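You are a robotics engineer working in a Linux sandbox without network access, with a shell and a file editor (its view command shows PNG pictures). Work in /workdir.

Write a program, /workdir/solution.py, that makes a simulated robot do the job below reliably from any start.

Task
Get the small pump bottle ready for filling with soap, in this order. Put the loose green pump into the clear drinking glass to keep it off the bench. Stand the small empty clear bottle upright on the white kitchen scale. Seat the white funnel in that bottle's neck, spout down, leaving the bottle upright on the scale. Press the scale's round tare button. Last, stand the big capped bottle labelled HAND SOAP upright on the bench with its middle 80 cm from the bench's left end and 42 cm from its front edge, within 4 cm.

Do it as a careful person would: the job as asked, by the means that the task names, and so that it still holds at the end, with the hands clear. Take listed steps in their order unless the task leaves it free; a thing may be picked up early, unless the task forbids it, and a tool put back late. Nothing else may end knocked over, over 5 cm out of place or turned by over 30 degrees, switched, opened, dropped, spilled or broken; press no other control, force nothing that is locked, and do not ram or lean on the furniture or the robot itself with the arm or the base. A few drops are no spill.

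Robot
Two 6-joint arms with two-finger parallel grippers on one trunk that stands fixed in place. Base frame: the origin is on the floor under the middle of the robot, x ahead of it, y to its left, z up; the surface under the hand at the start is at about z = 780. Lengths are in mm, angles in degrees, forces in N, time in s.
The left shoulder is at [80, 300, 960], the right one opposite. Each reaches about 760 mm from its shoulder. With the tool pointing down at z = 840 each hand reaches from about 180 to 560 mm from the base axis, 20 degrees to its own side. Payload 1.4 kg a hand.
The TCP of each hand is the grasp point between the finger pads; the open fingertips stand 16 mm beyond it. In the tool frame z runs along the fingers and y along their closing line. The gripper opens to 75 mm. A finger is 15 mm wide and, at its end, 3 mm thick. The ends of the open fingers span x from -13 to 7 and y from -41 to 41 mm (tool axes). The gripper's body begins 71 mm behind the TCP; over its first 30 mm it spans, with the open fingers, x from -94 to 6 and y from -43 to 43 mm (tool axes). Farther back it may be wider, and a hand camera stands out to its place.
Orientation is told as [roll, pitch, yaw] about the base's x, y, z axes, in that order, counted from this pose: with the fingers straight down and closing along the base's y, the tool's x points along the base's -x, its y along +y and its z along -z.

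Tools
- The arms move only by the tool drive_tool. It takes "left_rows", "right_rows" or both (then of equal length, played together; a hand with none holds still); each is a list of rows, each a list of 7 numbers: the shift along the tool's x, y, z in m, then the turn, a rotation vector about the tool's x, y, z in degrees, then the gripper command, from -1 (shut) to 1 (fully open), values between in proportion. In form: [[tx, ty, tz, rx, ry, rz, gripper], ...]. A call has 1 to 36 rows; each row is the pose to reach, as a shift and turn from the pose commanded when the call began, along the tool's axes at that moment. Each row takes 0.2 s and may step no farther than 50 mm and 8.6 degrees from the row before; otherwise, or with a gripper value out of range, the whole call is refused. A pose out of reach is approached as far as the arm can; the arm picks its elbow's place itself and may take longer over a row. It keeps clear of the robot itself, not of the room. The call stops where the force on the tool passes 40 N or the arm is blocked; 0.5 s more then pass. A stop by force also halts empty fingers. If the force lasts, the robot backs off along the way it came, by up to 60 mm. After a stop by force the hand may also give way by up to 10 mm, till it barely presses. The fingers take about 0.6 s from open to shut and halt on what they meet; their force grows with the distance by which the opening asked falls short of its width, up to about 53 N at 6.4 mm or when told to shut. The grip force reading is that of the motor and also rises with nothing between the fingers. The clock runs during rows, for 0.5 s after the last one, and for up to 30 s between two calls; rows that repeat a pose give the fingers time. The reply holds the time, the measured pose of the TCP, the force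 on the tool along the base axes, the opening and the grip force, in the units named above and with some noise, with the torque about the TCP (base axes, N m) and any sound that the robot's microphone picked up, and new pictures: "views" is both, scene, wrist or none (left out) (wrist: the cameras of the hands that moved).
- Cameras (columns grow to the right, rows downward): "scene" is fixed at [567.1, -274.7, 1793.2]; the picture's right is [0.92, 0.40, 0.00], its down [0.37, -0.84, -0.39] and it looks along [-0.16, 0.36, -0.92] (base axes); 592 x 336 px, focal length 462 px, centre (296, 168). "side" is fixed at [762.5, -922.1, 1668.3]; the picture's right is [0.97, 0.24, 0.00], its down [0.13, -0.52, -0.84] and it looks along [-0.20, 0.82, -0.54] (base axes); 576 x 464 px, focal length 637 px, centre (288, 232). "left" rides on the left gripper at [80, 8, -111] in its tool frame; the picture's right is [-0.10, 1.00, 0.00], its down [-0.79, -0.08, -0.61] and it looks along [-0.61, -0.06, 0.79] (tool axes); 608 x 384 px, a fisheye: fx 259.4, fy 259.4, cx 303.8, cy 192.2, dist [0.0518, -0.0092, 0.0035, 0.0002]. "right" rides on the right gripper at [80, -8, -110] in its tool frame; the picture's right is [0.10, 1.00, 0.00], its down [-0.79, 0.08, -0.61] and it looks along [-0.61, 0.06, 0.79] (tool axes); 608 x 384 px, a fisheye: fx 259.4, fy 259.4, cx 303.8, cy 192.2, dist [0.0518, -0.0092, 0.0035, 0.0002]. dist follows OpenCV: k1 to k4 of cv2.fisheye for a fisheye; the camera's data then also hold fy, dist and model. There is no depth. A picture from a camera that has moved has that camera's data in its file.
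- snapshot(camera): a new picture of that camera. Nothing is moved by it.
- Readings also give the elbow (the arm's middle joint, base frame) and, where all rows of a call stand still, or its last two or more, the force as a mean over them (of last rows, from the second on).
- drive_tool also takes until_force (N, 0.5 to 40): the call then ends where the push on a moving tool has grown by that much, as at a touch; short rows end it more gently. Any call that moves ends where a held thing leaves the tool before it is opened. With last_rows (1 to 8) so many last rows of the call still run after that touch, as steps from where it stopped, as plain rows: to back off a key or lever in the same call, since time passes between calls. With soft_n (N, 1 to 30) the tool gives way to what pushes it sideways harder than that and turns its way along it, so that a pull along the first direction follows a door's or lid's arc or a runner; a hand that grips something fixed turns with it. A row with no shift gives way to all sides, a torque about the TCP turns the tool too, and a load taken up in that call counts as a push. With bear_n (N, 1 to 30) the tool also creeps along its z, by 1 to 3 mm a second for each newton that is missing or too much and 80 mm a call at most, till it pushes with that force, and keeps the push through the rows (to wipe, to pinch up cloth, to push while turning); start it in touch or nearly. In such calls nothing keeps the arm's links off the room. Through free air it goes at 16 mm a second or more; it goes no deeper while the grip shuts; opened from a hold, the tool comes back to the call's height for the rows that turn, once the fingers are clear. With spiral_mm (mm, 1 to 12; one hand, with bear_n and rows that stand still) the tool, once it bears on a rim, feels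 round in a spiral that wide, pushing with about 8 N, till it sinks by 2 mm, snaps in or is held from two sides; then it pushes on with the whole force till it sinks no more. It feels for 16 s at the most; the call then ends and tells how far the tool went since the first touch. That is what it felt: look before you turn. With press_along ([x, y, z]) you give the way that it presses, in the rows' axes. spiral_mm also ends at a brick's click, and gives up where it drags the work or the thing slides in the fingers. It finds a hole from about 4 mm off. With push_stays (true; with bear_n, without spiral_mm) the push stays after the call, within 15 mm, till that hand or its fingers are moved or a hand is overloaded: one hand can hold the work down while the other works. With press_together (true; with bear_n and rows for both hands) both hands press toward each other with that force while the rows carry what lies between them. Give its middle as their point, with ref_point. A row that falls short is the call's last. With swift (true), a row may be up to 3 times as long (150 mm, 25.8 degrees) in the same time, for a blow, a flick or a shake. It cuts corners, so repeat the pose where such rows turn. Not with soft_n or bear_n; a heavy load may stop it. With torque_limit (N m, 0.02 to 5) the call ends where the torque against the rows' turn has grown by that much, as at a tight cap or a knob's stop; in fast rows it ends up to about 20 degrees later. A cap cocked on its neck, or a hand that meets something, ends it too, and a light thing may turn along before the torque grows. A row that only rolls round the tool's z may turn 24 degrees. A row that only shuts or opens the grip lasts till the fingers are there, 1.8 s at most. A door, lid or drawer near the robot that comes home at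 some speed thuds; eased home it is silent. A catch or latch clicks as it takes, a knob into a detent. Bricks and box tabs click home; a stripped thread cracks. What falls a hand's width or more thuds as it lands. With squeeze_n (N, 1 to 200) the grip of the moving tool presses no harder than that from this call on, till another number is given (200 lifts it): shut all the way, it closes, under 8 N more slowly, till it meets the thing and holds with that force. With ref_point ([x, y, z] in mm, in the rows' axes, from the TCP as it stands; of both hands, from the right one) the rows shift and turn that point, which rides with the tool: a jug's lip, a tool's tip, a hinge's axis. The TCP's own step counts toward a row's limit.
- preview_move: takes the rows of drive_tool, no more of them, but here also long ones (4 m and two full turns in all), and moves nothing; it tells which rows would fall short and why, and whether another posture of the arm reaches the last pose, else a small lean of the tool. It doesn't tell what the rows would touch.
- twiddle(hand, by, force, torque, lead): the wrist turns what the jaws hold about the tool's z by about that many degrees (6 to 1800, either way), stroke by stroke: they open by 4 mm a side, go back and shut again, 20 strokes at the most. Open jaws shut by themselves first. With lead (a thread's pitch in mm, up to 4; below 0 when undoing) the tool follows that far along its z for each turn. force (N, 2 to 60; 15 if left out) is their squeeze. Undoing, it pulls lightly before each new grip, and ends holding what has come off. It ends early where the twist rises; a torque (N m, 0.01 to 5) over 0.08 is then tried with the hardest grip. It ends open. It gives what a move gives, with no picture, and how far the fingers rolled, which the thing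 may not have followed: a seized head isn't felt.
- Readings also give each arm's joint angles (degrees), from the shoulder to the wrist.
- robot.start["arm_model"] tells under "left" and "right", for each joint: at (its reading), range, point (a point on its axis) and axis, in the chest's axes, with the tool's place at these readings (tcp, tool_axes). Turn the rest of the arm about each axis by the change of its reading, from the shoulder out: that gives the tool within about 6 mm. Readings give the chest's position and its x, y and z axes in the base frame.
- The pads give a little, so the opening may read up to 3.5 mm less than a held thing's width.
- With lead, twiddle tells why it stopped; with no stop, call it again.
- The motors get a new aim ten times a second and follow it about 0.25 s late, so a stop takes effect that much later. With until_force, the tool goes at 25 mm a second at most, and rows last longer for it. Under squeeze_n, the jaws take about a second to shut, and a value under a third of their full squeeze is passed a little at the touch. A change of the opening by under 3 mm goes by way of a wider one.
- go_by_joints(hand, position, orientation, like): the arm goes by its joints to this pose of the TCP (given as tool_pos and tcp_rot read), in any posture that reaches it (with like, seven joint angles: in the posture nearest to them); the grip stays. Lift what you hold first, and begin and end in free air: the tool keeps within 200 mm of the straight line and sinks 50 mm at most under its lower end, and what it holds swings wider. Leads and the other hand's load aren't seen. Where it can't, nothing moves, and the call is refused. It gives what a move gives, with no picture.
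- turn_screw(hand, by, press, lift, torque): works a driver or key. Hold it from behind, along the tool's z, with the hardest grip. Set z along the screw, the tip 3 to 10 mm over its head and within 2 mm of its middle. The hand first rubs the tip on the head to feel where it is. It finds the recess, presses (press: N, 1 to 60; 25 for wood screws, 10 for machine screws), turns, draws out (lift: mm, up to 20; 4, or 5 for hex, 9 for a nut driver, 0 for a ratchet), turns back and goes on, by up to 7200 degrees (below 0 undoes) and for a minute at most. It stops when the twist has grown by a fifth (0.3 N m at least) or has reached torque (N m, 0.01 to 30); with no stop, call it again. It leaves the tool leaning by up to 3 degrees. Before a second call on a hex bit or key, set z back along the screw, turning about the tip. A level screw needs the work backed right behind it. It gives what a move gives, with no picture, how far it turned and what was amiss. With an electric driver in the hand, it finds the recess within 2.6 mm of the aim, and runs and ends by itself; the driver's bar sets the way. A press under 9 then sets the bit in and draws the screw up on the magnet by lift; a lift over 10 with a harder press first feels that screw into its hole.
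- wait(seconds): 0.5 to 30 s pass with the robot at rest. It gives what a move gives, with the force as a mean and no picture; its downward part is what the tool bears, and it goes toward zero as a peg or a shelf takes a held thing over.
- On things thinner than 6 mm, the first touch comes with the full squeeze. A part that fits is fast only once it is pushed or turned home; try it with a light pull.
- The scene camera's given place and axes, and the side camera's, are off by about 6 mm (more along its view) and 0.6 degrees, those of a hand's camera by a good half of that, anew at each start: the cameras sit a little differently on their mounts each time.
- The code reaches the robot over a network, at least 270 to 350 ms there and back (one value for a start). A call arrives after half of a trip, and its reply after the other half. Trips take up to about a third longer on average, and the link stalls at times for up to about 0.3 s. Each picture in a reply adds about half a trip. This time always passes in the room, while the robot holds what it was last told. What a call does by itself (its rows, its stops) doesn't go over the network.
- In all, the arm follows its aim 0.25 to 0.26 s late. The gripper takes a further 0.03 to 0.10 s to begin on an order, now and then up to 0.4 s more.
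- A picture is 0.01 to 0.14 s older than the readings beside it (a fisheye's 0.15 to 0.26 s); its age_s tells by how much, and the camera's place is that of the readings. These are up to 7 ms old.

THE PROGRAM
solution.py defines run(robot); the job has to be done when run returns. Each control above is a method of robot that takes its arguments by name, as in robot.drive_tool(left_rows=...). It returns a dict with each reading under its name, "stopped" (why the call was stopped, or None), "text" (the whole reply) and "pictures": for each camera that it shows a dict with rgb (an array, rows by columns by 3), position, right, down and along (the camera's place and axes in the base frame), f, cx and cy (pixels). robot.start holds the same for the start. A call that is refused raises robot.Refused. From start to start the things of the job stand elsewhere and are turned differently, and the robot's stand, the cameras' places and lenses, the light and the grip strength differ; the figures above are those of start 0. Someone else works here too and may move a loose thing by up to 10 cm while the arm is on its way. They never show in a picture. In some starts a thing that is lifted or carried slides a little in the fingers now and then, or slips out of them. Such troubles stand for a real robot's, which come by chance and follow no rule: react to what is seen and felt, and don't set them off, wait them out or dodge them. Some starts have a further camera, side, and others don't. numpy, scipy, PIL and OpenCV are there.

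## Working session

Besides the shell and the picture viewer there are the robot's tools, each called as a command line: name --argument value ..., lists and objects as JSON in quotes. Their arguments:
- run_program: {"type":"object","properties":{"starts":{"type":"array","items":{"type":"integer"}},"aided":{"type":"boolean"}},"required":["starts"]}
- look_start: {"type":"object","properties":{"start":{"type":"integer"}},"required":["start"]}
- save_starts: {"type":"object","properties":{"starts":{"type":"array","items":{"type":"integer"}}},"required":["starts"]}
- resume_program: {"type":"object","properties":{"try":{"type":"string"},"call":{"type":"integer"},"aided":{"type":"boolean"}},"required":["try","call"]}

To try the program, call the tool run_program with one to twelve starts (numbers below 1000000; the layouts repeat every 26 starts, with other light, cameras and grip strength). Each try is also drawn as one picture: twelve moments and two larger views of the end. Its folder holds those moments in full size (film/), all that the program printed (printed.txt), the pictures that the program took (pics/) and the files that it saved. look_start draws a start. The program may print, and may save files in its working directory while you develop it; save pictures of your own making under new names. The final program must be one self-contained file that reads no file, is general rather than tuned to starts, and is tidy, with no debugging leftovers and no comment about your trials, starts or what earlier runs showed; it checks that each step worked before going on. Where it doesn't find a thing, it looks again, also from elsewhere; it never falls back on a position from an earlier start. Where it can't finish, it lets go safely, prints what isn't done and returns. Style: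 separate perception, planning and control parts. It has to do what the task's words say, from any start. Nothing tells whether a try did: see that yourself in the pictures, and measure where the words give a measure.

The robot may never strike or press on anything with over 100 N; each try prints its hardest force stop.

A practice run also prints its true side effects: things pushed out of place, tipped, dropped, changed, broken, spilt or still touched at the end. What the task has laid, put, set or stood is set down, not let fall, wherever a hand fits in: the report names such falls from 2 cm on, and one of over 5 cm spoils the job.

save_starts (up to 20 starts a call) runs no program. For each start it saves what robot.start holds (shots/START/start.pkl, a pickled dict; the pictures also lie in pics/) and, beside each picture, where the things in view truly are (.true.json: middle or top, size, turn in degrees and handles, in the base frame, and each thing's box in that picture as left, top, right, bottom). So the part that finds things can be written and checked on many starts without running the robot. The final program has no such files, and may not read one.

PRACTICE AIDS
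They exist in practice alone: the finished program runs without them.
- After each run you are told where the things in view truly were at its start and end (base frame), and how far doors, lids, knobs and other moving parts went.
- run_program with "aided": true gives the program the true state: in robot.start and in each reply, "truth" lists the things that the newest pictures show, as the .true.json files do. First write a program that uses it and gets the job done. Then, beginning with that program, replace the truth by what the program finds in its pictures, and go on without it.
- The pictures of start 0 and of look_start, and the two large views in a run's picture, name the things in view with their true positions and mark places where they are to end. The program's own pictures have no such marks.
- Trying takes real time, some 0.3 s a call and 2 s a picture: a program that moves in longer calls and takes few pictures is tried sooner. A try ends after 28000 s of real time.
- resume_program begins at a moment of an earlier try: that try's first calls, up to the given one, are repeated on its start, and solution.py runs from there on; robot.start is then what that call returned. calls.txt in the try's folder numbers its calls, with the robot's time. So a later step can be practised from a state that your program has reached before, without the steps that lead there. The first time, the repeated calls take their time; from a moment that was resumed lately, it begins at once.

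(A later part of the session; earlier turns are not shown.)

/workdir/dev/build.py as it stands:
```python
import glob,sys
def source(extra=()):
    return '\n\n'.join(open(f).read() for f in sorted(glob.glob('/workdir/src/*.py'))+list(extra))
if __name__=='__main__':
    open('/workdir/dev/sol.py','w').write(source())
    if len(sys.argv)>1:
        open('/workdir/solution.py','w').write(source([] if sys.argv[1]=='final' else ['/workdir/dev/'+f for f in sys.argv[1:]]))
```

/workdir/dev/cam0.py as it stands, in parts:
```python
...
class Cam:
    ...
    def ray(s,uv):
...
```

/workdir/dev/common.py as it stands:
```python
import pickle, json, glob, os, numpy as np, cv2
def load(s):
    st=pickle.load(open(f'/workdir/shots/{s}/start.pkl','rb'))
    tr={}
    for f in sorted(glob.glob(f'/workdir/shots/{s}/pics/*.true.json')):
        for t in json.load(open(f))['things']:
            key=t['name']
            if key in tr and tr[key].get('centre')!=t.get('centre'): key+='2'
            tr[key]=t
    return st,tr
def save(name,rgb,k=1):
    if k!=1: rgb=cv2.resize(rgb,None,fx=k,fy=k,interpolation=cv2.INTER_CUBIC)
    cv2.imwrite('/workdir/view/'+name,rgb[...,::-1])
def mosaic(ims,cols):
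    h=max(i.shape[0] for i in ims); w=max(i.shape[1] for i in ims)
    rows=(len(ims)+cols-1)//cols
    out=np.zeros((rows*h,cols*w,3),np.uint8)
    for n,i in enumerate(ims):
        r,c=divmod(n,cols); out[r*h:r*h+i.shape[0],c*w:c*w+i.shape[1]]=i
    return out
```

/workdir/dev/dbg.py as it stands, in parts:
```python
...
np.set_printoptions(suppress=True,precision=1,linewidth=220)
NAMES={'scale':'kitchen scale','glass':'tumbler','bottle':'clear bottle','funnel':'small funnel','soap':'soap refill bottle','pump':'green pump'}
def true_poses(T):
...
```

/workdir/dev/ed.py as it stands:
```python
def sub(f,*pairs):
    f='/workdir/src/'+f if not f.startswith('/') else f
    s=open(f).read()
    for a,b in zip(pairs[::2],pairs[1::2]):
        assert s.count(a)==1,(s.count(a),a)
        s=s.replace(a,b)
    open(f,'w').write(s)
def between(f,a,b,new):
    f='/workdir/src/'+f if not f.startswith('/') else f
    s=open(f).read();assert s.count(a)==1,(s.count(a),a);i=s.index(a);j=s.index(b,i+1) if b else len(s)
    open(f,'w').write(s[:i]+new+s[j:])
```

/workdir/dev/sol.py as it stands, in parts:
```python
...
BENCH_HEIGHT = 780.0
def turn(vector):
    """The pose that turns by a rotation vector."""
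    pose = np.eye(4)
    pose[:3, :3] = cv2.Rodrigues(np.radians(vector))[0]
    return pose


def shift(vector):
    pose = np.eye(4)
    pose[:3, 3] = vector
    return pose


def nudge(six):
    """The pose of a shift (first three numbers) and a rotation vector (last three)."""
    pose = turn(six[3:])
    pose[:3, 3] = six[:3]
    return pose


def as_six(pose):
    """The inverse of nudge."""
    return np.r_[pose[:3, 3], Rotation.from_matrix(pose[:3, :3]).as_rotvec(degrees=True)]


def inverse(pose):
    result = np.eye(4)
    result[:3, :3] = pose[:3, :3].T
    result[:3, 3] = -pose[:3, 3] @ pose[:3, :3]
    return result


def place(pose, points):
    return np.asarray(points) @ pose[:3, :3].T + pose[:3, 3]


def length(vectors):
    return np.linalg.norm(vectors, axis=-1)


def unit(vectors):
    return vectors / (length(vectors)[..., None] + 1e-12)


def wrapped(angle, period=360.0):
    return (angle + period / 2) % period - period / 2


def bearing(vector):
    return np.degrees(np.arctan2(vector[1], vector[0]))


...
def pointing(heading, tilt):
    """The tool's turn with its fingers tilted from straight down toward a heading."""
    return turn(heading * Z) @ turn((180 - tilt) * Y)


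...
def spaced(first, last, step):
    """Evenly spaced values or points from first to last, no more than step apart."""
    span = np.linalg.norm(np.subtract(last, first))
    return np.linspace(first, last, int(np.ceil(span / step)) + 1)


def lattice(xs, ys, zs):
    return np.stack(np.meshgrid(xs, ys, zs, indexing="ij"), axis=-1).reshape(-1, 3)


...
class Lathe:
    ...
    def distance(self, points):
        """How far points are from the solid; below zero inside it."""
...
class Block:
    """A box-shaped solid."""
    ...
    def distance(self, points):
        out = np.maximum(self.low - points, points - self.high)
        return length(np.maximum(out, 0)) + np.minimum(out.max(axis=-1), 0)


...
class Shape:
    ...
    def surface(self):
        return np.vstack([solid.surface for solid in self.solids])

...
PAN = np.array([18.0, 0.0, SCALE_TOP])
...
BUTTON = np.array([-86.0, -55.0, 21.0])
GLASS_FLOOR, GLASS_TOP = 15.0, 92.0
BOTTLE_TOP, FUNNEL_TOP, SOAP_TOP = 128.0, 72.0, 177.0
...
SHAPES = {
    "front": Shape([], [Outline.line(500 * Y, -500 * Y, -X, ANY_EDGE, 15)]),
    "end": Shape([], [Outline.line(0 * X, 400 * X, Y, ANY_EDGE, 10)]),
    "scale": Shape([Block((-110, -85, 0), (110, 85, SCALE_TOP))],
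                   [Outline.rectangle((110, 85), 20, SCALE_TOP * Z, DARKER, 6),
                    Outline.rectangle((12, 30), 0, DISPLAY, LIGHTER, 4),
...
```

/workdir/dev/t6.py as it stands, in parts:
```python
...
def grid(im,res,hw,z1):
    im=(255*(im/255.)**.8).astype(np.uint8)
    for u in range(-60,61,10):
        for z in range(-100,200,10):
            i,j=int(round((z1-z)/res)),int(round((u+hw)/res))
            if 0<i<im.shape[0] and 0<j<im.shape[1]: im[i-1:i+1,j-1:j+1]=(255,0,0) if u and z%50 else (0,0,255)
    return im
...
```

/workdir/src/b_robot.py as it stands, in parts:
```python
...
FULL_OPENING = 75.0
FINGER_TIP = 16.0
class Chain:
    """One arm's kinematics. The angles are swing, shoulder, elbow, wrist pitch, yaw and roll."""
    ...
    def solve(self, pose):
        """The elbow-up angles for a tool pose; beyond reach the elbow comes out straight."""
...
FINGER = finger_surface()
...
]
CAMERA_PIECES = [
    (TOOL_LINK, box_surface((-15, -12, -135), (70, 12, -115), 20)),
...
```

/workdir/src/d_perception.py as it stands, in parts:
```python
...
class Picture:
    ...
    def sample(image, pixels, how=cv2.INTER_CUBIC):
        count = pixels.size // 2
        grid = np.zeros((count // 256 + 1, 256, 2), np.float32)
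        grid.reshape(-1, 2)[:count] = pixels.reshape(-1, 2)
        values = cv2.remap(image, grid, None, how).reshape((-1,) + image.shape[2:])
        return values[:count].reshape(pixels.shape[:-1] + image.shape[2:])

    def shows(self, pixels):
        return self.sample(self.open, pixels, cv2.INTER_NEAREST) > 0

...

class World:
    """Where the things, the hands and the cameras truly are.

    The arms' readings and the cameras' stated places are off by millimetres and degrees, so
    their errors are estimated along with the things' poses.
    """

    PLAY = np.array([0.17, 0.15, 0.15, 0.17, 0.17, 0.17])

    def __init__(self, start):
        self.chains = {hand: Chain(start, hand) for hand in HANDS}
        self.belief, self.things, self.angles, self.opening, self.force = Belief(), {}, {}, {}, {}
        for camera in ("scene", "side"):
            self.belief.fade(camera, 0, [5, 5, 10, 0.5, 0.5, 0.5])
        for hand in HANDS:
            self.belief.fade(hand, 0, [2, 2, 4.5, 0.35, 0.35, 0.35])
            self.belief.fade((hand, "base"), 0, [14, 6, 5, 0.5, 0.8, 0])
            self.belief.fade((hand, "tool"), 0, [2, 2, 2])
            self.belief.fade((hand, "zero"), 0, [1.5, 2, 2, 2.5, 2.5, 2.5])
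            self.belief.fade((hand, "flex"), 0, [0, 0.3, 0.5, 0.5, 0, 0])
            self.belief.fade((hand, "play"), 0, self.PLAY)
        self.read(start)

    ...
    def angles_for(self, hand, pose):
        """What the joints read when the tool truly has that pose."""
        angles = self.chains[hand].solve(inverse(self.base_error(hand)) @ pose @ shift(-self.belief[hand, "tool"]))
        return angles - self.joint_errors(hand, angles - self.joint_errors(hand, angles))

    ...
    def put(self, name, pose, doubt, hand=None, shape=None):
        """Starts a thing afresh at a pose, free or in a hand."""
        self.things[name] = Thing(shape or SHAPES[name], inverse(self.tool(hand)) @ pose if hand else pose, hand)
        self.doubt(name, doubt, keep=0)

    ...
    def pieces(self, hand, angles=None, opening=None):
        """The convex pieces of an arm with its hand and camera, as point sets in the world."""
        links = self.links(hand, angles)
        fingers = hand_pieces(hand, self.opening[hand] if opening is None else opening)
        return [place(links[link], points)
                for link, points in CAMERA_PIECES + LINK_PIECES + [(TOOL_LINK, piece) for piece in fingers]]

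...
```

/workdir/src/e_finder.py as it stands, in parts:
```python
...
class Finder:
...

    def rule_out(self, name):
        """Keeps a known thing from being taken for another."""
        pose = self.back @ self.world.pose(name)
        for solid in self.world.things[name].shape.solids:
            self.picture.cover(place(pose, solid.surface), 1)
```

View /workdir/view/m.png

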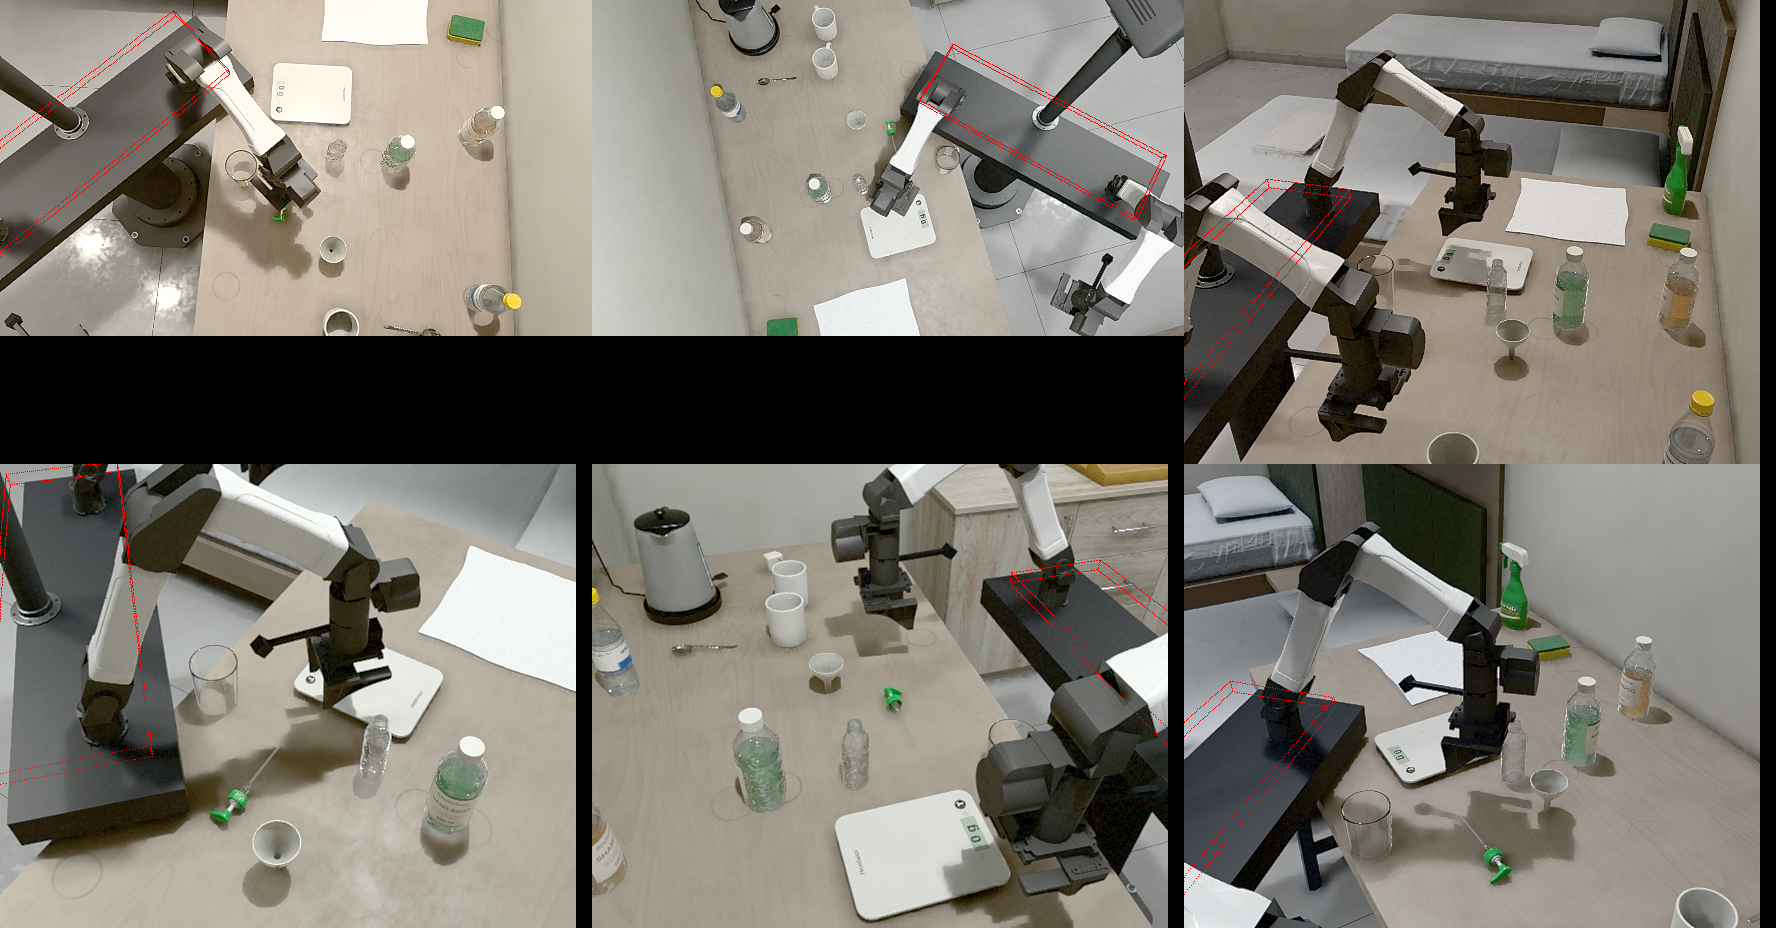

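```bash
cd /workdir/dev; python - <<'E'
from common import *
from cam0 import *
for obs in ([(51,'scene',(251,66)),(0,'side',(195,194)),(21,'side',(182,243))],[(10,'side',(186,790-464)),(3,'side',(981-592,582-464)),(10,'scene',(902-592,104))]):
    A=np.zeros((3,3));b=np.zeros(3)
    for s,c,uv in obs:
        C=Cam(load(s)[0]['pictures'][c]);d=C.ray(uv);M=np.eye(3)-np.outer(d,d);A+=M;b+=M@C.t
    print(np.linalg.solve(A,b))
E
cd ../src; cat > f_planning.py <<'E'
# ======================================================================================
# Planning
# ======================================================================================

STAND = Shape([Block((-100, -405, 800), (175, 405, 890)), Block((-60, -50, 890), (50, 50, 1600))])
HOVER = 75.0
OPENINGS = {"pump": 50.0, "bottle": FULL_OPENING, "funnel": FULL_OPENING, "soap": FULL_OPENING}
SOAP_FROM_LEFT, SOAP_FROM_FRONT = 800.0, 420.0
FUNNEL_DEPTH = 35.0
FINGER_CORNER = np.array([6.0, 0.0, FINGER_TIP])


@dataclass
class Option:
    """A tool pose for one hand, with the pose that it gives the held thing."""
    cost: float
    hand: str
    tool: np.ndarray
    thing: np.ndarray = None


def cheapest(options, extra_cost):
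    """The option that costs least once its dearly reckoned extra cost is added, or None."""
    best = Option(np.inf, None, None)
    for option in sorted(options, key=lambda option: option.cost):
        if option.cost >= best.cost:
            break
        option.cost += extra_cost(option)
        best = min(best, option, key=lambda option: option.cost)
    return best if best.hand else None


def backed(tool, distance):
    return tool @ shift(-distance * Z)


def raised(pose, height):
    return shift(height * Z) @ pose


def straight(first, last, step=12.0):
    """Poses along a straight line that turn evenly from the first to the last."""
    change = as_six(inverse(first) @ last)
    count = int(max(length(change[:3]), 3 * length(change[3:])) / step) + 1
    return [first @ nudge(change * share) for share in np.linspace(0, 1, count + 1)[1:]]


class Planner:
    """Chooses hands, poses and routes that are within reach and clear of everything."""

    JOINT_MARGIN = 3.0

    def __init__(self, world):
        self.world = world

    # ---- reach and room

    def within_limits(self, angles):
        return np.clip(angles, Chain.LOW + self.JOINT_MARGIN, Chain.HIGH - self.JOINT_MARGIN)

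    def line(self, hand, last, first=None):
        first = self.world.tool(hand) if first is None else first
        return [self.within_limits(self.world.angles_for(hand, pose)) for pose in straight(first, last)]

    def gaps(self, hand, angles, opening=None, ignore=()):
        """The gaps from the arm, and from what it holds, to each obstacle."""
        world, held = self.world, self.world.held(hand)
        bodies = {"arm": np.vstack(world.pieces(hand, angles, opening))}
        if held:
            bodies["load"] = place(world.tool(hand, angles) @ world.grip(held), SHAPES[held].surface())
        gaps = {}
        for body, points in bodies.items():
            points = points[length(points - world.chains[hand].base) > 170]
            gaps[body, "stand"] = STAND.distance(points).min()
            gaps[body, "bench"] = points[:, 2].min() - BENCH_HEIGHT
            gaps[body, "clutter"] = world.clutter.gap(points)
            for name, thing in world.things.items():
                if thing.shape.solids and not thing.hand and name not in ignore:
                    local = place(inverse(world.pose(name)), points)
                    distances = length(local)
                    gaps[body, name] = thing.shape.distance(local[distances < distances.min() + 160]).min()
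        return gaps

    def strain(self, hand, tools, opening=None, target=None):
        """The cost of taking tool poses: grows near joint ends and obstacles, infinite if impossible."""
        postures = [self.world.angles_for(hand, tool) for tool in tools]
        slack = min(self.world.chains[hand].slack(angles) for angles in postures)
        if slack < self.JOINT_MARGIN:
            return np.inf
        costs = {}
        for angles in postures:
            for (body, obstacle), gap in self.gaps(hand, angles, opening).items():
                if body == "load":
                    continue
                if obstacle == "clutter":
                    cost = 3.0 * (gap < 0)
                elif obstacle in (target, "bench"):
                    cost = np.inf if gap < 0 else 0
                else:
                    cost = np.inf if gap < 2 else 8 * max(0, 1 - gap / 35) ** 2
                costs[obstacle] = max(cost, costs.get(obstacle, 0))
        return sum(costs.values()) + 4 * max(0, 1 - slack / 20) ** 2

    def route(self, hand, goal):
        """Joint angles that lead to the goal's, as low as is clear; a held thing goes in straight lines."""
        world = self.world
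        first, last = world.tool(hand), world.tool(hand, goal)
        ends = [(pose[:3, 3], self.gaps(hand, angles)) for pose, angles in ((first, world.angles[hand]), (last, goal))]
        low, high = sorted((first[2, 3], last[2, 3]))
        routes = []
        for level in [low] + [high + extra for extra in (0, 30, 60, 100, 150, 200, 260)]:
            up, over = (raised(pose, max(0, level - pose[2, 3])) for pose in (first, last))
            path = self.line(hand, up)
            if world.held(hand):
                path += self.line(hand, over, up)
            else:
                path += list(spaced(path[-1], self.within_limits(world.angles_for(hand, over)), 4))
            path += self.line(hand, last, over)
            lack = 0.0
            for angles in path:
                position = world.tool(hand, angles)[:3, 3]
                for key, gap in self.gaps(hand, angles).items():
                    wanted = 12 if key in (("load", "bench"), ("load", "scale")) else 30
                    wanted = min([wanted] + [gaps[key] - 2 + 0.2 * length(position - end) for end, gaps in ends])
                    lack = max(lack, min(wanted - gap, 5) if key[1] == "clutter" else wanted - gap)
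            routes.append((lack, level, path))
            if lack == 0:
                break
        return min(routes, key=lambda route: route[:2])[2]

    @staticmethod
    def parked(hand):
        return np.array([85.0 if hand == "left" else -85.0, -35.0, 105.0, 70.0, 0.0, 0.0])

    # ---- looking

    def view(self, hand, point, distance, swing=0.0):
        """A pose from which the hand's camera sees a point past the fingers, swung round it if it can be."""
        straight_on = bearing(point - self.world.chains[hand].base)
        options = []
        for extra, tilt, scale in itertools.product(range(-90, 91, 15), range(0, 71, 10), (0.8, 1, 1.25, 1.6, 2)):
            tool = pointing(straight_on + swing + extra, tilt)
            sight = CAMERA_PLACE + scale * distance * unit(np.array([-0.27, 0, 1]))
            options.append(Option(abs(extra) / 25 + abs(tilt - 20) / 25 + 3 * abs(np.log(scale)), hand,
                                  shift(point) @ tool @ shift(-sight)))
        return cheapest(options, lambda option: self.strain(hand, [option.tool, raised(option.tool, -25)]))

    # ---- grasping

    def grasp_poses(self, name, pose, hand):
        """Tool poses that would hold a thing, each with a cost."""
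        if name == "pump":
            toward_head = bearing(pose[:3, 2])
            for tilt in range(-30, 31, 10):
                tool = shift(pose[:3, 3]) @ pointing(toward_head, tilt)
                lowest = place(tool, FINGER)[:, 2].min()
                yield abs(tilt + 10) / 20, raised(tool, BENCH_HEIGHT + 4 - lowest)
            return
        height, depth = {"bottle": (72, 0), "funnel": (FUNNEL_TOP - 2, 2), "soap": (SOAP_TOP - 8, 5)}[name]
        straight_on = bearing(pose[:3, 3] - self.world.chains[hand].base)
        for extra, tilt in itertools.product(range(-90, 91, 15), range(10, 106, 5)):
            tool = shift(place(pose, height * Z)) @ pointing(straight_on + extra, tilt)
            yield abs(extra) / 60 + abs(tilt - 35) / 20, tool @ shift((3, 0, -depth))

    def grasp(self, name):
        """The best grasp from which the thing can also be set down where it belongs."""
        pose, onward = self.world.pose(name), {}

        def cost(option):
            strain = self.strain(option.hand, [option.tool, backed(option.tool, HOVER), raised(option.tool, 20)],
                                 OPENINGS[name], name)
            if strain == np.inf:
                return strain
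            grip = inverse(option.tool) @ pose
            key = (option.hand, *np.round(grip[[0, 2], 2] * 20))
            if key not in onward:
                onward[key] = self.release(name, option.hand, grip)
            return strain + onward[key].cost if onward[key] else np.inf

        return cheapest([Option(base, hand, tool, pose) for hand in HANDS
                         for base, tool in self.grasp_poses(name, pose, hand)], cost)

    # ---- setting down

    def soap_goal(self):
        front = self.world.pose("front")
        left_end = place(inverse(front), self.world.position("end"))[1]
        return place(front, (SOAP_FROM_FRONT, left_end - SOAP_FROM_LEFT, 0))

    def goal_frame(self, name):
        """The level frame at the place where a thing belongs."""
        world = self.world
        return shift({"pump": lambda: world.position("glass", GLASS_FLOOR * Z),
                      "bottle": lambda: world.position("scale", PAN),
                      "funnel": lambda: world.position("bottle", BOTTLE_TOP * Z) - FUNNEL_DEPTH * Z,
                      "soap": self.soap_goal}[name]())

    @staticmethod
    def drop_height(name):
        """From how high above its goal a thing is lowered straight down."""
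        return {"pump": GLASS_TOP - GLASS_FLOOR + 20, "funnel": FUNNEL_DEPTH + 16}.get(name, 18)

    def release(self, name, hand, grip):
        """The best tool pose that has a thing, held so, where it belongs."""
        goal = self.goal_frame(name)
        straight_on = bearing(goal[:3, 3] - self.world.chains[hand].base)
        # The thing's turn about its own axis that has the fingers closing along y.
        square = turn((90 - bearing(grip[1, :3])) * Z)
        options = []
        for extra in range(-120, 121, 15):
            facing = goal @ turn((straight_on + extra) * Z)
            if name == "pump":
                rests = [(abs(slant - 30) / 10, facing @ shift(-26 * X) @ turn(slant * Y)) for slant in (10, 20, 30)]
            else:
                nearer = {"bottle": (0, 20, 35), "funnel": (0,), "soap": (0, 10, 20)}[name]
                rests = [(way / 8, shift(place(turn(straight_on * Z), -way * X)) @ facing) for way in nearer]
            options += [Option(base + abs(extra) / 60, hand, rest @ square @ inverse(grip), rest @ square)
                        for base, rest in rests]
        return cheapest(options, lambda option: self.strain(
            hand, [option.tool, raised(option.tool, self.drop_height(name)), backed(option.tool, HOVER)],
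            OPENINGS[name], name))

    def press(self):
        """The best pose that has the corner of the shut fingers on the tare button."""
        button = self.world.position("scale", BUTTON)
        options = [Option(abs(extra) / 60 + abs(tilt - 30) / 20, hand,
                          shift(button) @ pointing(bearing(button - self.world.chains[hand].base) + extra, tilt)
                          @ shift(-FINGER_CORNER))
                   for hand in HANDS for extra in range(-105, 106, 15) for tilt in range(20, 46, 5)]
        return cheapest(options, lambda option: self.strain(
            option.hand, [option.tool, raised(option.tool, 50)], 0.0, "scale"))
E
cd ../dev; python - <<'E'
from ed import *
sub('b_robot.py','CAMERA_PIECES = [','CAMERA_PLACE = np.array([80.0, 0.0, -111.0])\nCAMERA_PIECES = [')
sub('d_perception.py','''class World:''','''class Clutter:
    """How high unknown things on the bench may reach, on a grid."""

    STEP, CORNER, CELLS = 15.0, np.array([-300.0, -1050.0]), (100, 140)

    def __init__(self):
        self.heights = np.zeros(self.CELLS)

    def spots(self):
        return lattice(*(self.CORNER[axis] + self.STEP * np.arange(self.CELLS[axis]) for axis in (0, 1)), [BENCH_HEIGHT])

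    def gap(self, points):
        cells = np.clip(np.rint((points[:, :2] - self.CORNER) / self.STEP).astype(int), 0, np.subtract(self.CELLS, 1))
        return (points[:, 2] - self.heights[tuple(cells.T)]).min()


class World:''','''        for camera in ("scene", "side"):
''','''        self.clutter = Clutter()
        for camera in ("scene", "side"):
''')
sub('e_finder.py','''    def rule_out(''','''    def map_clutter(self):
        """Marks the columns on the bench that show no wood from their foot up, and nothing ruled out."""
        clutter = self.world.clutter
        spots, heights = clutter.spots(), np.arange(0, 200, 20)
        pixels = self.pixels(spots[:, None] + heights[:, None] * Z)
        filled = self.picture.shows(pixels) & (self.picture.sample(self.tints["wood"], pixels, cv2.INTER_LINEAR) < 0.5)
        filled[place(inverse(self.world.pose("front")), spots)[:, 0] < 20] = False
        tops = ndimage.grey_opening(20.0 * filled.cumprod(axis=1).sum(axis=1).reshape(clutter.CELLS), 3)
        clutter.heights = ndimage.grey_dilation(np.where(tops > 0, BENCH_HEIGHT + tops, 0), 5)

    def rule_out(''')
sub('f_planning.py','def strain(self, hand, tools, opening=None, target=None):','def strain(self, hand, tools, opening=None, target=None, ignore=()):',
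'self.gaps(hand, angles, opening).items()','self.gaps(hand, angles, opening, ignore).items()',
'''            OPENINGS[name], name))

    def press''','''            OPENINGS[name], "glass" if name == "pump" else None, [name]))

    def press''')
E
python build.py; export OMP_NUM_THREADS=1; cat > t19.py <<'E'
from dbg import *
from multiprocessing import Pool
def d(w,o):
    if not o: return '   NONE   '
    t=o.tool;h=bearing(t[:3,1])-90;tilt=np.degrees(np.arctan2(-t[2,0],-t[2,2]))
    return '%s%4.0f/%3.0f %4.1f'%(o.hand[0],wrapped(h-bearing(t[:3,3]-w.chains[o.hand].base)),tilt,o.cost)
def one(s):
    st,T=load(s);P=true_poses(T);w=World(st);pl=Planner(w);t=time.time();out='%2d '%s
    for n,p in P.items(): w.put(n,p,[1]*6)
    for n in ('pump','bottle','funnel','tare','soap'):
        if n=='tare': out+=' | '+d(w,pl.press());continue
        if n not in P: out+=' | ?';continue
        g=pl.grasp(n);r=g and pl.release(n,g.hand,inverse(g.tool)@g.thing);out+=' | '+d(w,g)+' >'+d(w,r)[1:]
        w.put(n,r.thing if r else pl.goal_frame(n),[1]*6)
    return out+' %.1fs'%(time.time()-t)
with Pool(2) as p: print('\n'.join(p.map(one,range(26))))
E
python t19.py
```

```text
[153.46148605 447.7842042  848.05282299]
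[ 156.38198479 -438.03339839  849.1942925 ]
 0  |    NONE    >  NONE    | l   0/ 35  0.0 >   0/ 35  0.0 | l   0/ 40  0.3 >   0/ 40  0.1 | l   0/ 35  0.2 | l   0/ 55  1.2 >   0/ 55  0.0 0.4s
 1  |    NONE    >  NONE    | r   0/ 55  1.5 > -30/ 55  0.5 | r   0/ 60  1.3 >   0/ 60  0.0 | l -15/ 30  0.3 | r   0/ 85  2.6 >   0/ 85  0.0 1.1s
 2  |    NONE    >  NONE    | l   0/ 35  0.0 >   0/ 35  0.0 | l   0/ 55  1.2 >  -0/ 55  0.0 | l -30/ 30  0.8 | l   0/ 50  0.9 >   0/ 50  0.1 0.6s
 3  |    NONE    >  NONE    | l   0/ 35  0.0 >  -0/ 35  0.0 | r   0/ 65  1.5 >   0/ 65  0.0 | l -30/ 35  0.8 | r   0/ 75  2.0 >   0/ 75  0.0 1.4s
 4  |    NONE    >  NONE    | r   0/ 35  0.0 >  -0/ 35  0.0 | r   0/ 40  0.4 >   0/ 40  0.1 | l   0/ 30  0.0 | r   0/ 60  1.2 >  -0/ 60  0.0 0.7s
 5  |    NONE    >  NONE    | l -15/ 35  0.2 >   0/ 35  0.0 | l   0/ 35  0.1 >   0/ 35  0.1 | l -15/ 30  0.2 | r   0/ 55  1.0 >   0/ 55  0.0 0.5s
 6  |    NONE    >  NONE    | l   0/ 45  0.5 >   0/ 45  0.0 | r   0/ 50  0.8 >   0/ 50  0.1 | l   0/ 30  0.1 | r   0/ 65  1.6 >   0/ 65  0.0 0.8s
 7  |    NONE    >  NONE    | l   0/ 40  0.2 >   0/ 40  0.0 | r   0/ 55  1.0 >   0/ 55  0.0 | l   0/ 30  0.2 | r   0/ 85  2.5 >   0/ 85  0.0 0.9s
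 8  |    NONE    >  NONE    | r  15/ 55  1.3 >   0/ 55  0.0 | r   0/ 65  1.5 >   0/ 65  0.0 | l   0/ 35  0.2 | r   0/ 95  3.0 >   0/ 95  0.0 1.1s
 9  |    NONE    >  NONE    | l   0/ 35  0.0 >  -0/ 35  0.0 | r   0/ 40  0.3 >   0/ 40  0.1 | l   0/ 30  0.0 | r   0/ 60  1.2 >   0/ 60  0.0 0.6s
10  |    NONE    >  NONE    | r   0/ 35  0.0 >   0/ 35  0.0 | r -30/ 35  0.6 >   0/ 35  0.1 | l   0/ 40  0.5 | r   0/ 35  0.0 >   0/ 35  0.0 0.4s
11  |    NONE    >  NONE    | l   0/ 45  0.5 >   0/ 45  0.0 | r   0/ 50  0.8 >   0/ 50  0.1 | l   0/ 30  0.1 | r   0/ 70  1.8 >   0/ 70  0.0 0.8s
12  |    NONE    >  NONE    | r -15/ 50  1.0 >   0/ 50  0.0 | r  15/ 60  1.5 >   0/ 60  0.0 | r   0/ 30  0.0 | r   0/ 85  2.5 >   0/ 85  0.0 1.0s
13  |    NONE    >  NONE    | l   0/ 35  0.0 >  -0/ 35  0.0 | r   0/ 55  1.0 >   0/ 55  0.0 | l   0/ 30  0.2 | r   0/ 70  1.8 >   0/ 70  0.0 0.8s
14  |    NONE    >  NONE    | l   0/ 35  0.0 >   0/ 35  0.0 | l   0/ 60  1.3 >   0/ 60  0.0 | l -30/ 30  0.6 | l   0/ 55  1.3 >   0/ 55  0.0 0.6s
15  |    NONE    >  NONE    | l   0/ 35  0.0 >   0/ 35  0.0 | l  15/ 50  1.3 >   0/ 50  0.1 | l   0/ 35  0.2 | l   0/ 60  1.2 >   0/ 60  0.0 0.5s
16  |    NONE    >  NONE    | r   0/ 50  0.8 >   0/ 50  0.0 | r   0/ 60  1.3 >   0/ 60  0.0 | l   0/ 30  0.1 | r   0/ 85  2.7 >   0/ 85  0.0 0.7s
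17  |    NONE    >  NONE    | l   0/ 35  3.5 >   0/ 35  0.0 | r   0/ 55  1.0 >   0/ 55  0.0 | l   0/ 35  0.3 | r   0/ 80  2.3 >   0/ 80  0.0 2.2s
18  |    NONE    >  NONE    | l   0/ 35  0.0 >   0/ 35  0.0 | r   0/ 40  0.3 >   0/ 40  0.1 | l   0/ 30  0.0 | r   0/ 60  1.2 >   0/ 60  0.0 0.6s
19  |    NONE    >  NONE    | l -30/ 40  0.8 >  -0/ 40  0.0 | l   0/ 65  1.5 >   0/ 65  0.0 | l   0/ 40  0.6 | r   0/ 80  2.2 >   0/ 80  0.0 1.6s
20  |    NONE    >  NONE    | r -30/ 50  1.2 >   0/ 50  0.0 | r  15/ 60  1.5 >   0/ 60  0.0 | r   0/ 30  0.0 | r   0/ 85  2.6 >  -0/ 85  0.0 1.2s
21  |    NONE    >  NONE    | l   0/ 35  0.5 >  30/ 35  0.5 | l   0/ 35  0.1 >   0/ 35  0.1 | l   0/ 30  0.1 | l   0/ 35  0.0 >   0/ 35  0.0 0.3s
22  |    NONE    >  NONE    | l -15/ 25  0.8 >   0/ 25  0.0 | r   0/ 55  1.0 >   0/ 55  0.0 | l   0/ 35  0.4 | r   0/ 65  1.5 >   0/ 65  0.0 1.4s
23  |    NONE    >  NONE    | l   0/ 35  0.0 >   0/ 35  0.0 | l   0/ 50  0.8 >   0/ 50  0.1 | l   0/ 30  0.2 | l   0/ 65  1.7 >   0/ 65  0.0 0.3s
24  |    NONE    >  NONE    | l   0/ 45  0.5 >   0/ 45  0.0 | r   0/ 55  1.0 >   0/ 55  0.0 | l   0/ 30  0.2 | r   0/ 75  2.0 >  -0/ 75  0.0 1.0s
25  |    NONE    >  NONE    | l   0/ 35  0.1 >   0/ 35  0.1 | l   0/ 35  0.1 >   0/ 35  0.1 | l  45/ 30  0.9 | l   0/ 35  0.0 >   0/ 35  0.0 0.3s
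```

```bash
cd /workdir/dev; python - <<'E'
from ed import *
sub('f_planning.py','Block((-100, -405, 800), (175, 405, 890)), Block((-60, -50, 890), (50, 50, 1600))','Block((-100, -448, 800), (158, 448, 852)), Block((-70, -45, 852), (30, 45, 1600))')
E
python build.py; python - <<'E'
from dbg import *
st,T=load(3);P=true_poses(T);w=World(st);pl=Planner(w)
for n,p in P.items(): w.put(n,p,[1]*6)
for h in HANDS:
    for c,t in pl.grasp_poses('pump',P['pump'],h):
        a=w.angles_for(h,t);r=pl.release('pump',h,inverse(t)@P['pump']);print(a,{k[1]:round(v) for k,v in pl.gaps(h,a,50).items() if v<40},r and r.cost)
E
```

```text
[-53.8  87.4   0.  117.5 -17.2  32.4] {'bench': -4, 'glass': 11} None
[-52.7  85.4   0.  110.7 -12.   35.6] {'bench': -9, 'glass': 38, 'pump': 40} None
[-51.3  83.7   0.  104.1  -6.2  38.3] {'bench': -11, 'glass': 32, 'pump': 32} None
[-49.7  82.5   0.   97.5   0.   40.3] {'bench': -9, 'glass': 19, 'pump': 30} None
[-47.9  81.6   0.   90.9   6.7  41.7] {'bench': -6, 'glass': 27, 'pump': 12} None
[-45.9  81.3   0.   84.1  13.8  42.3] {'bench': -2, 'pump': -2} None
[-43.8  81.7   0.   76.5  21.1  42. ] {'bench': 2, 'pump': 4} None
[  5.5  44.5  82.   50.3 -29.8  96.4] {'bench': 4, 'funnel': 32, 'pump': 8} None
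[  8.7  42.7  80.2  54.  -19.8  99.2] {'bench': 4, 'funnel': 30, 'pump': 11} None
[ 12.2  42.2  77.3  58.4  -9.8 102.4] {'bench': 4, 'funnel': 30, 'pump': 11} None
[ 15.9  43.1  73.3  63.6   0.  105.9] {'bench': 4, 'funnel': 30, 'pump': 11} None
[ 19.7  45.4  67.8  70.3   9.4 110. ] {'bench': 4, 'funnel': 33, 'pump': 11} None
[ 23.3  49.2  60.8  78.2  18.3 114.6] {'bench': 4, 'pump': 11} None
[ 26.7  54.9  51.9  87.8  26.5 120.1] {'bench': 4, 'pump': 11} None
```

```bash
cd /workdir/dev; python - <<'E'
from dbg import *
st,T=load(3);P=true_poses(T);w=World(st);pl=Planner(w)
for n,p in P.items(): w.put(n,p,[1]*6)
print(P['glass'][:3,3],P['pump'],T['green pump'])
c,t=list(pl.grasp_poses('pump',P['pump'],'right'))[2]
def strain(h,tools,*a):
    a=w.angles_for(h,tools[0]);print(tools[0][:3,3],a,{k[1]:round(v) for k,v in pl.gaps(h,a,50).items() if v<10});return np.inf
pl.strain=strain
import io,contextlib
b=io.StringIO()
with contextlib.redirect_stdout(b): pl.release('pump','right',inverse(t)@P['pump'])
print(b.getvalue()[:1200])
E
```

```text
[340.  75. 780.] [[  -0.9    0.3    0.   470. ]
 [  -0.    -0.    -1.  -139. ]
 [  -0.3   -0.9    0.   794. ]
 [   0.     0.     0.     1. ]] {'name': 'green pump', 'centre': [470.0, -85.0, 794.0], 'size': [29.0, 28.0, 129.0], 'yaw': 0.0, 'tilt': 90, 'foot_top_z': [779.0, 810.0], 'box': [294, 230, 323, 283]}
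[320.7  49.1 798.7] [ 53.3  26.7 119.3 -16.    0.    0. ] {'bench': 2, 'glass': -8}
[314.6  55.  798.7] [ 59.   27.4 117.2 -12.7  15.7  13.7] {'stand': 1, 'bench': 2, 'glass': -8}
[328.   45.  798.7] [ 47.5  27.4 117.2 -12.7 -15.7 -13.7] {'bench': 2, 'glass': -8}
[310.3  62.2 798.7] [ 63.8  29.7 111.   -2.9  29.9  28.8] {'stand': -10, 'bench': 2, 'glass': -8}
[336.2  42.9 798.7] [ 42.7  29.7 111.   -2.9 -29.9 -28.8] {'bench': 2, 'glass': -8}
[308.   70.4 798.7] [ 67.2  34.  100.5  14.   41.   46.9] {'stand': -17, 'bench': 2, 'glass': -8}
[344.6  43.  798.7] [ 39.3  34.  100.5  14.  -41.  -46.9] {'bench': 2, 'glass': -8}
[307.9  78.8 798.7] [69.1 41.1 85.  37.6 48.  68.5] {'stand': -17, 'bench': 2, 'glass': -8}
[320.3  48.7 797.5] [ 53.3  30.  127.4 -37.4   0.    0. ] {'bench': -25, 'glass': -8}
[352.8  45.3 798.7] [ 37.4  41.1  85.   37.6 -48.  -68.5] {'bench': 2, 'glass': -8}
[310.   87.  798.7] [69.6 51.8 64.1 65.7 50.  92.1] {'stand': -12, 'bench': 2, 'glass': -8}
[314.2  54.6 797.5] [ 60.4  30.4 125.2 -33.7  19.1  11.5] {'bench': -25, 'glass': -8}
[327.8  44.5 797.5] [ 46.1  30.4 125.2 -33.7 -19.1 -11.5] {'bench': -25, 'glass': -8}
[360.   49.6 798.7] [ 36.9  51.8  64.1  65.7 -
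```

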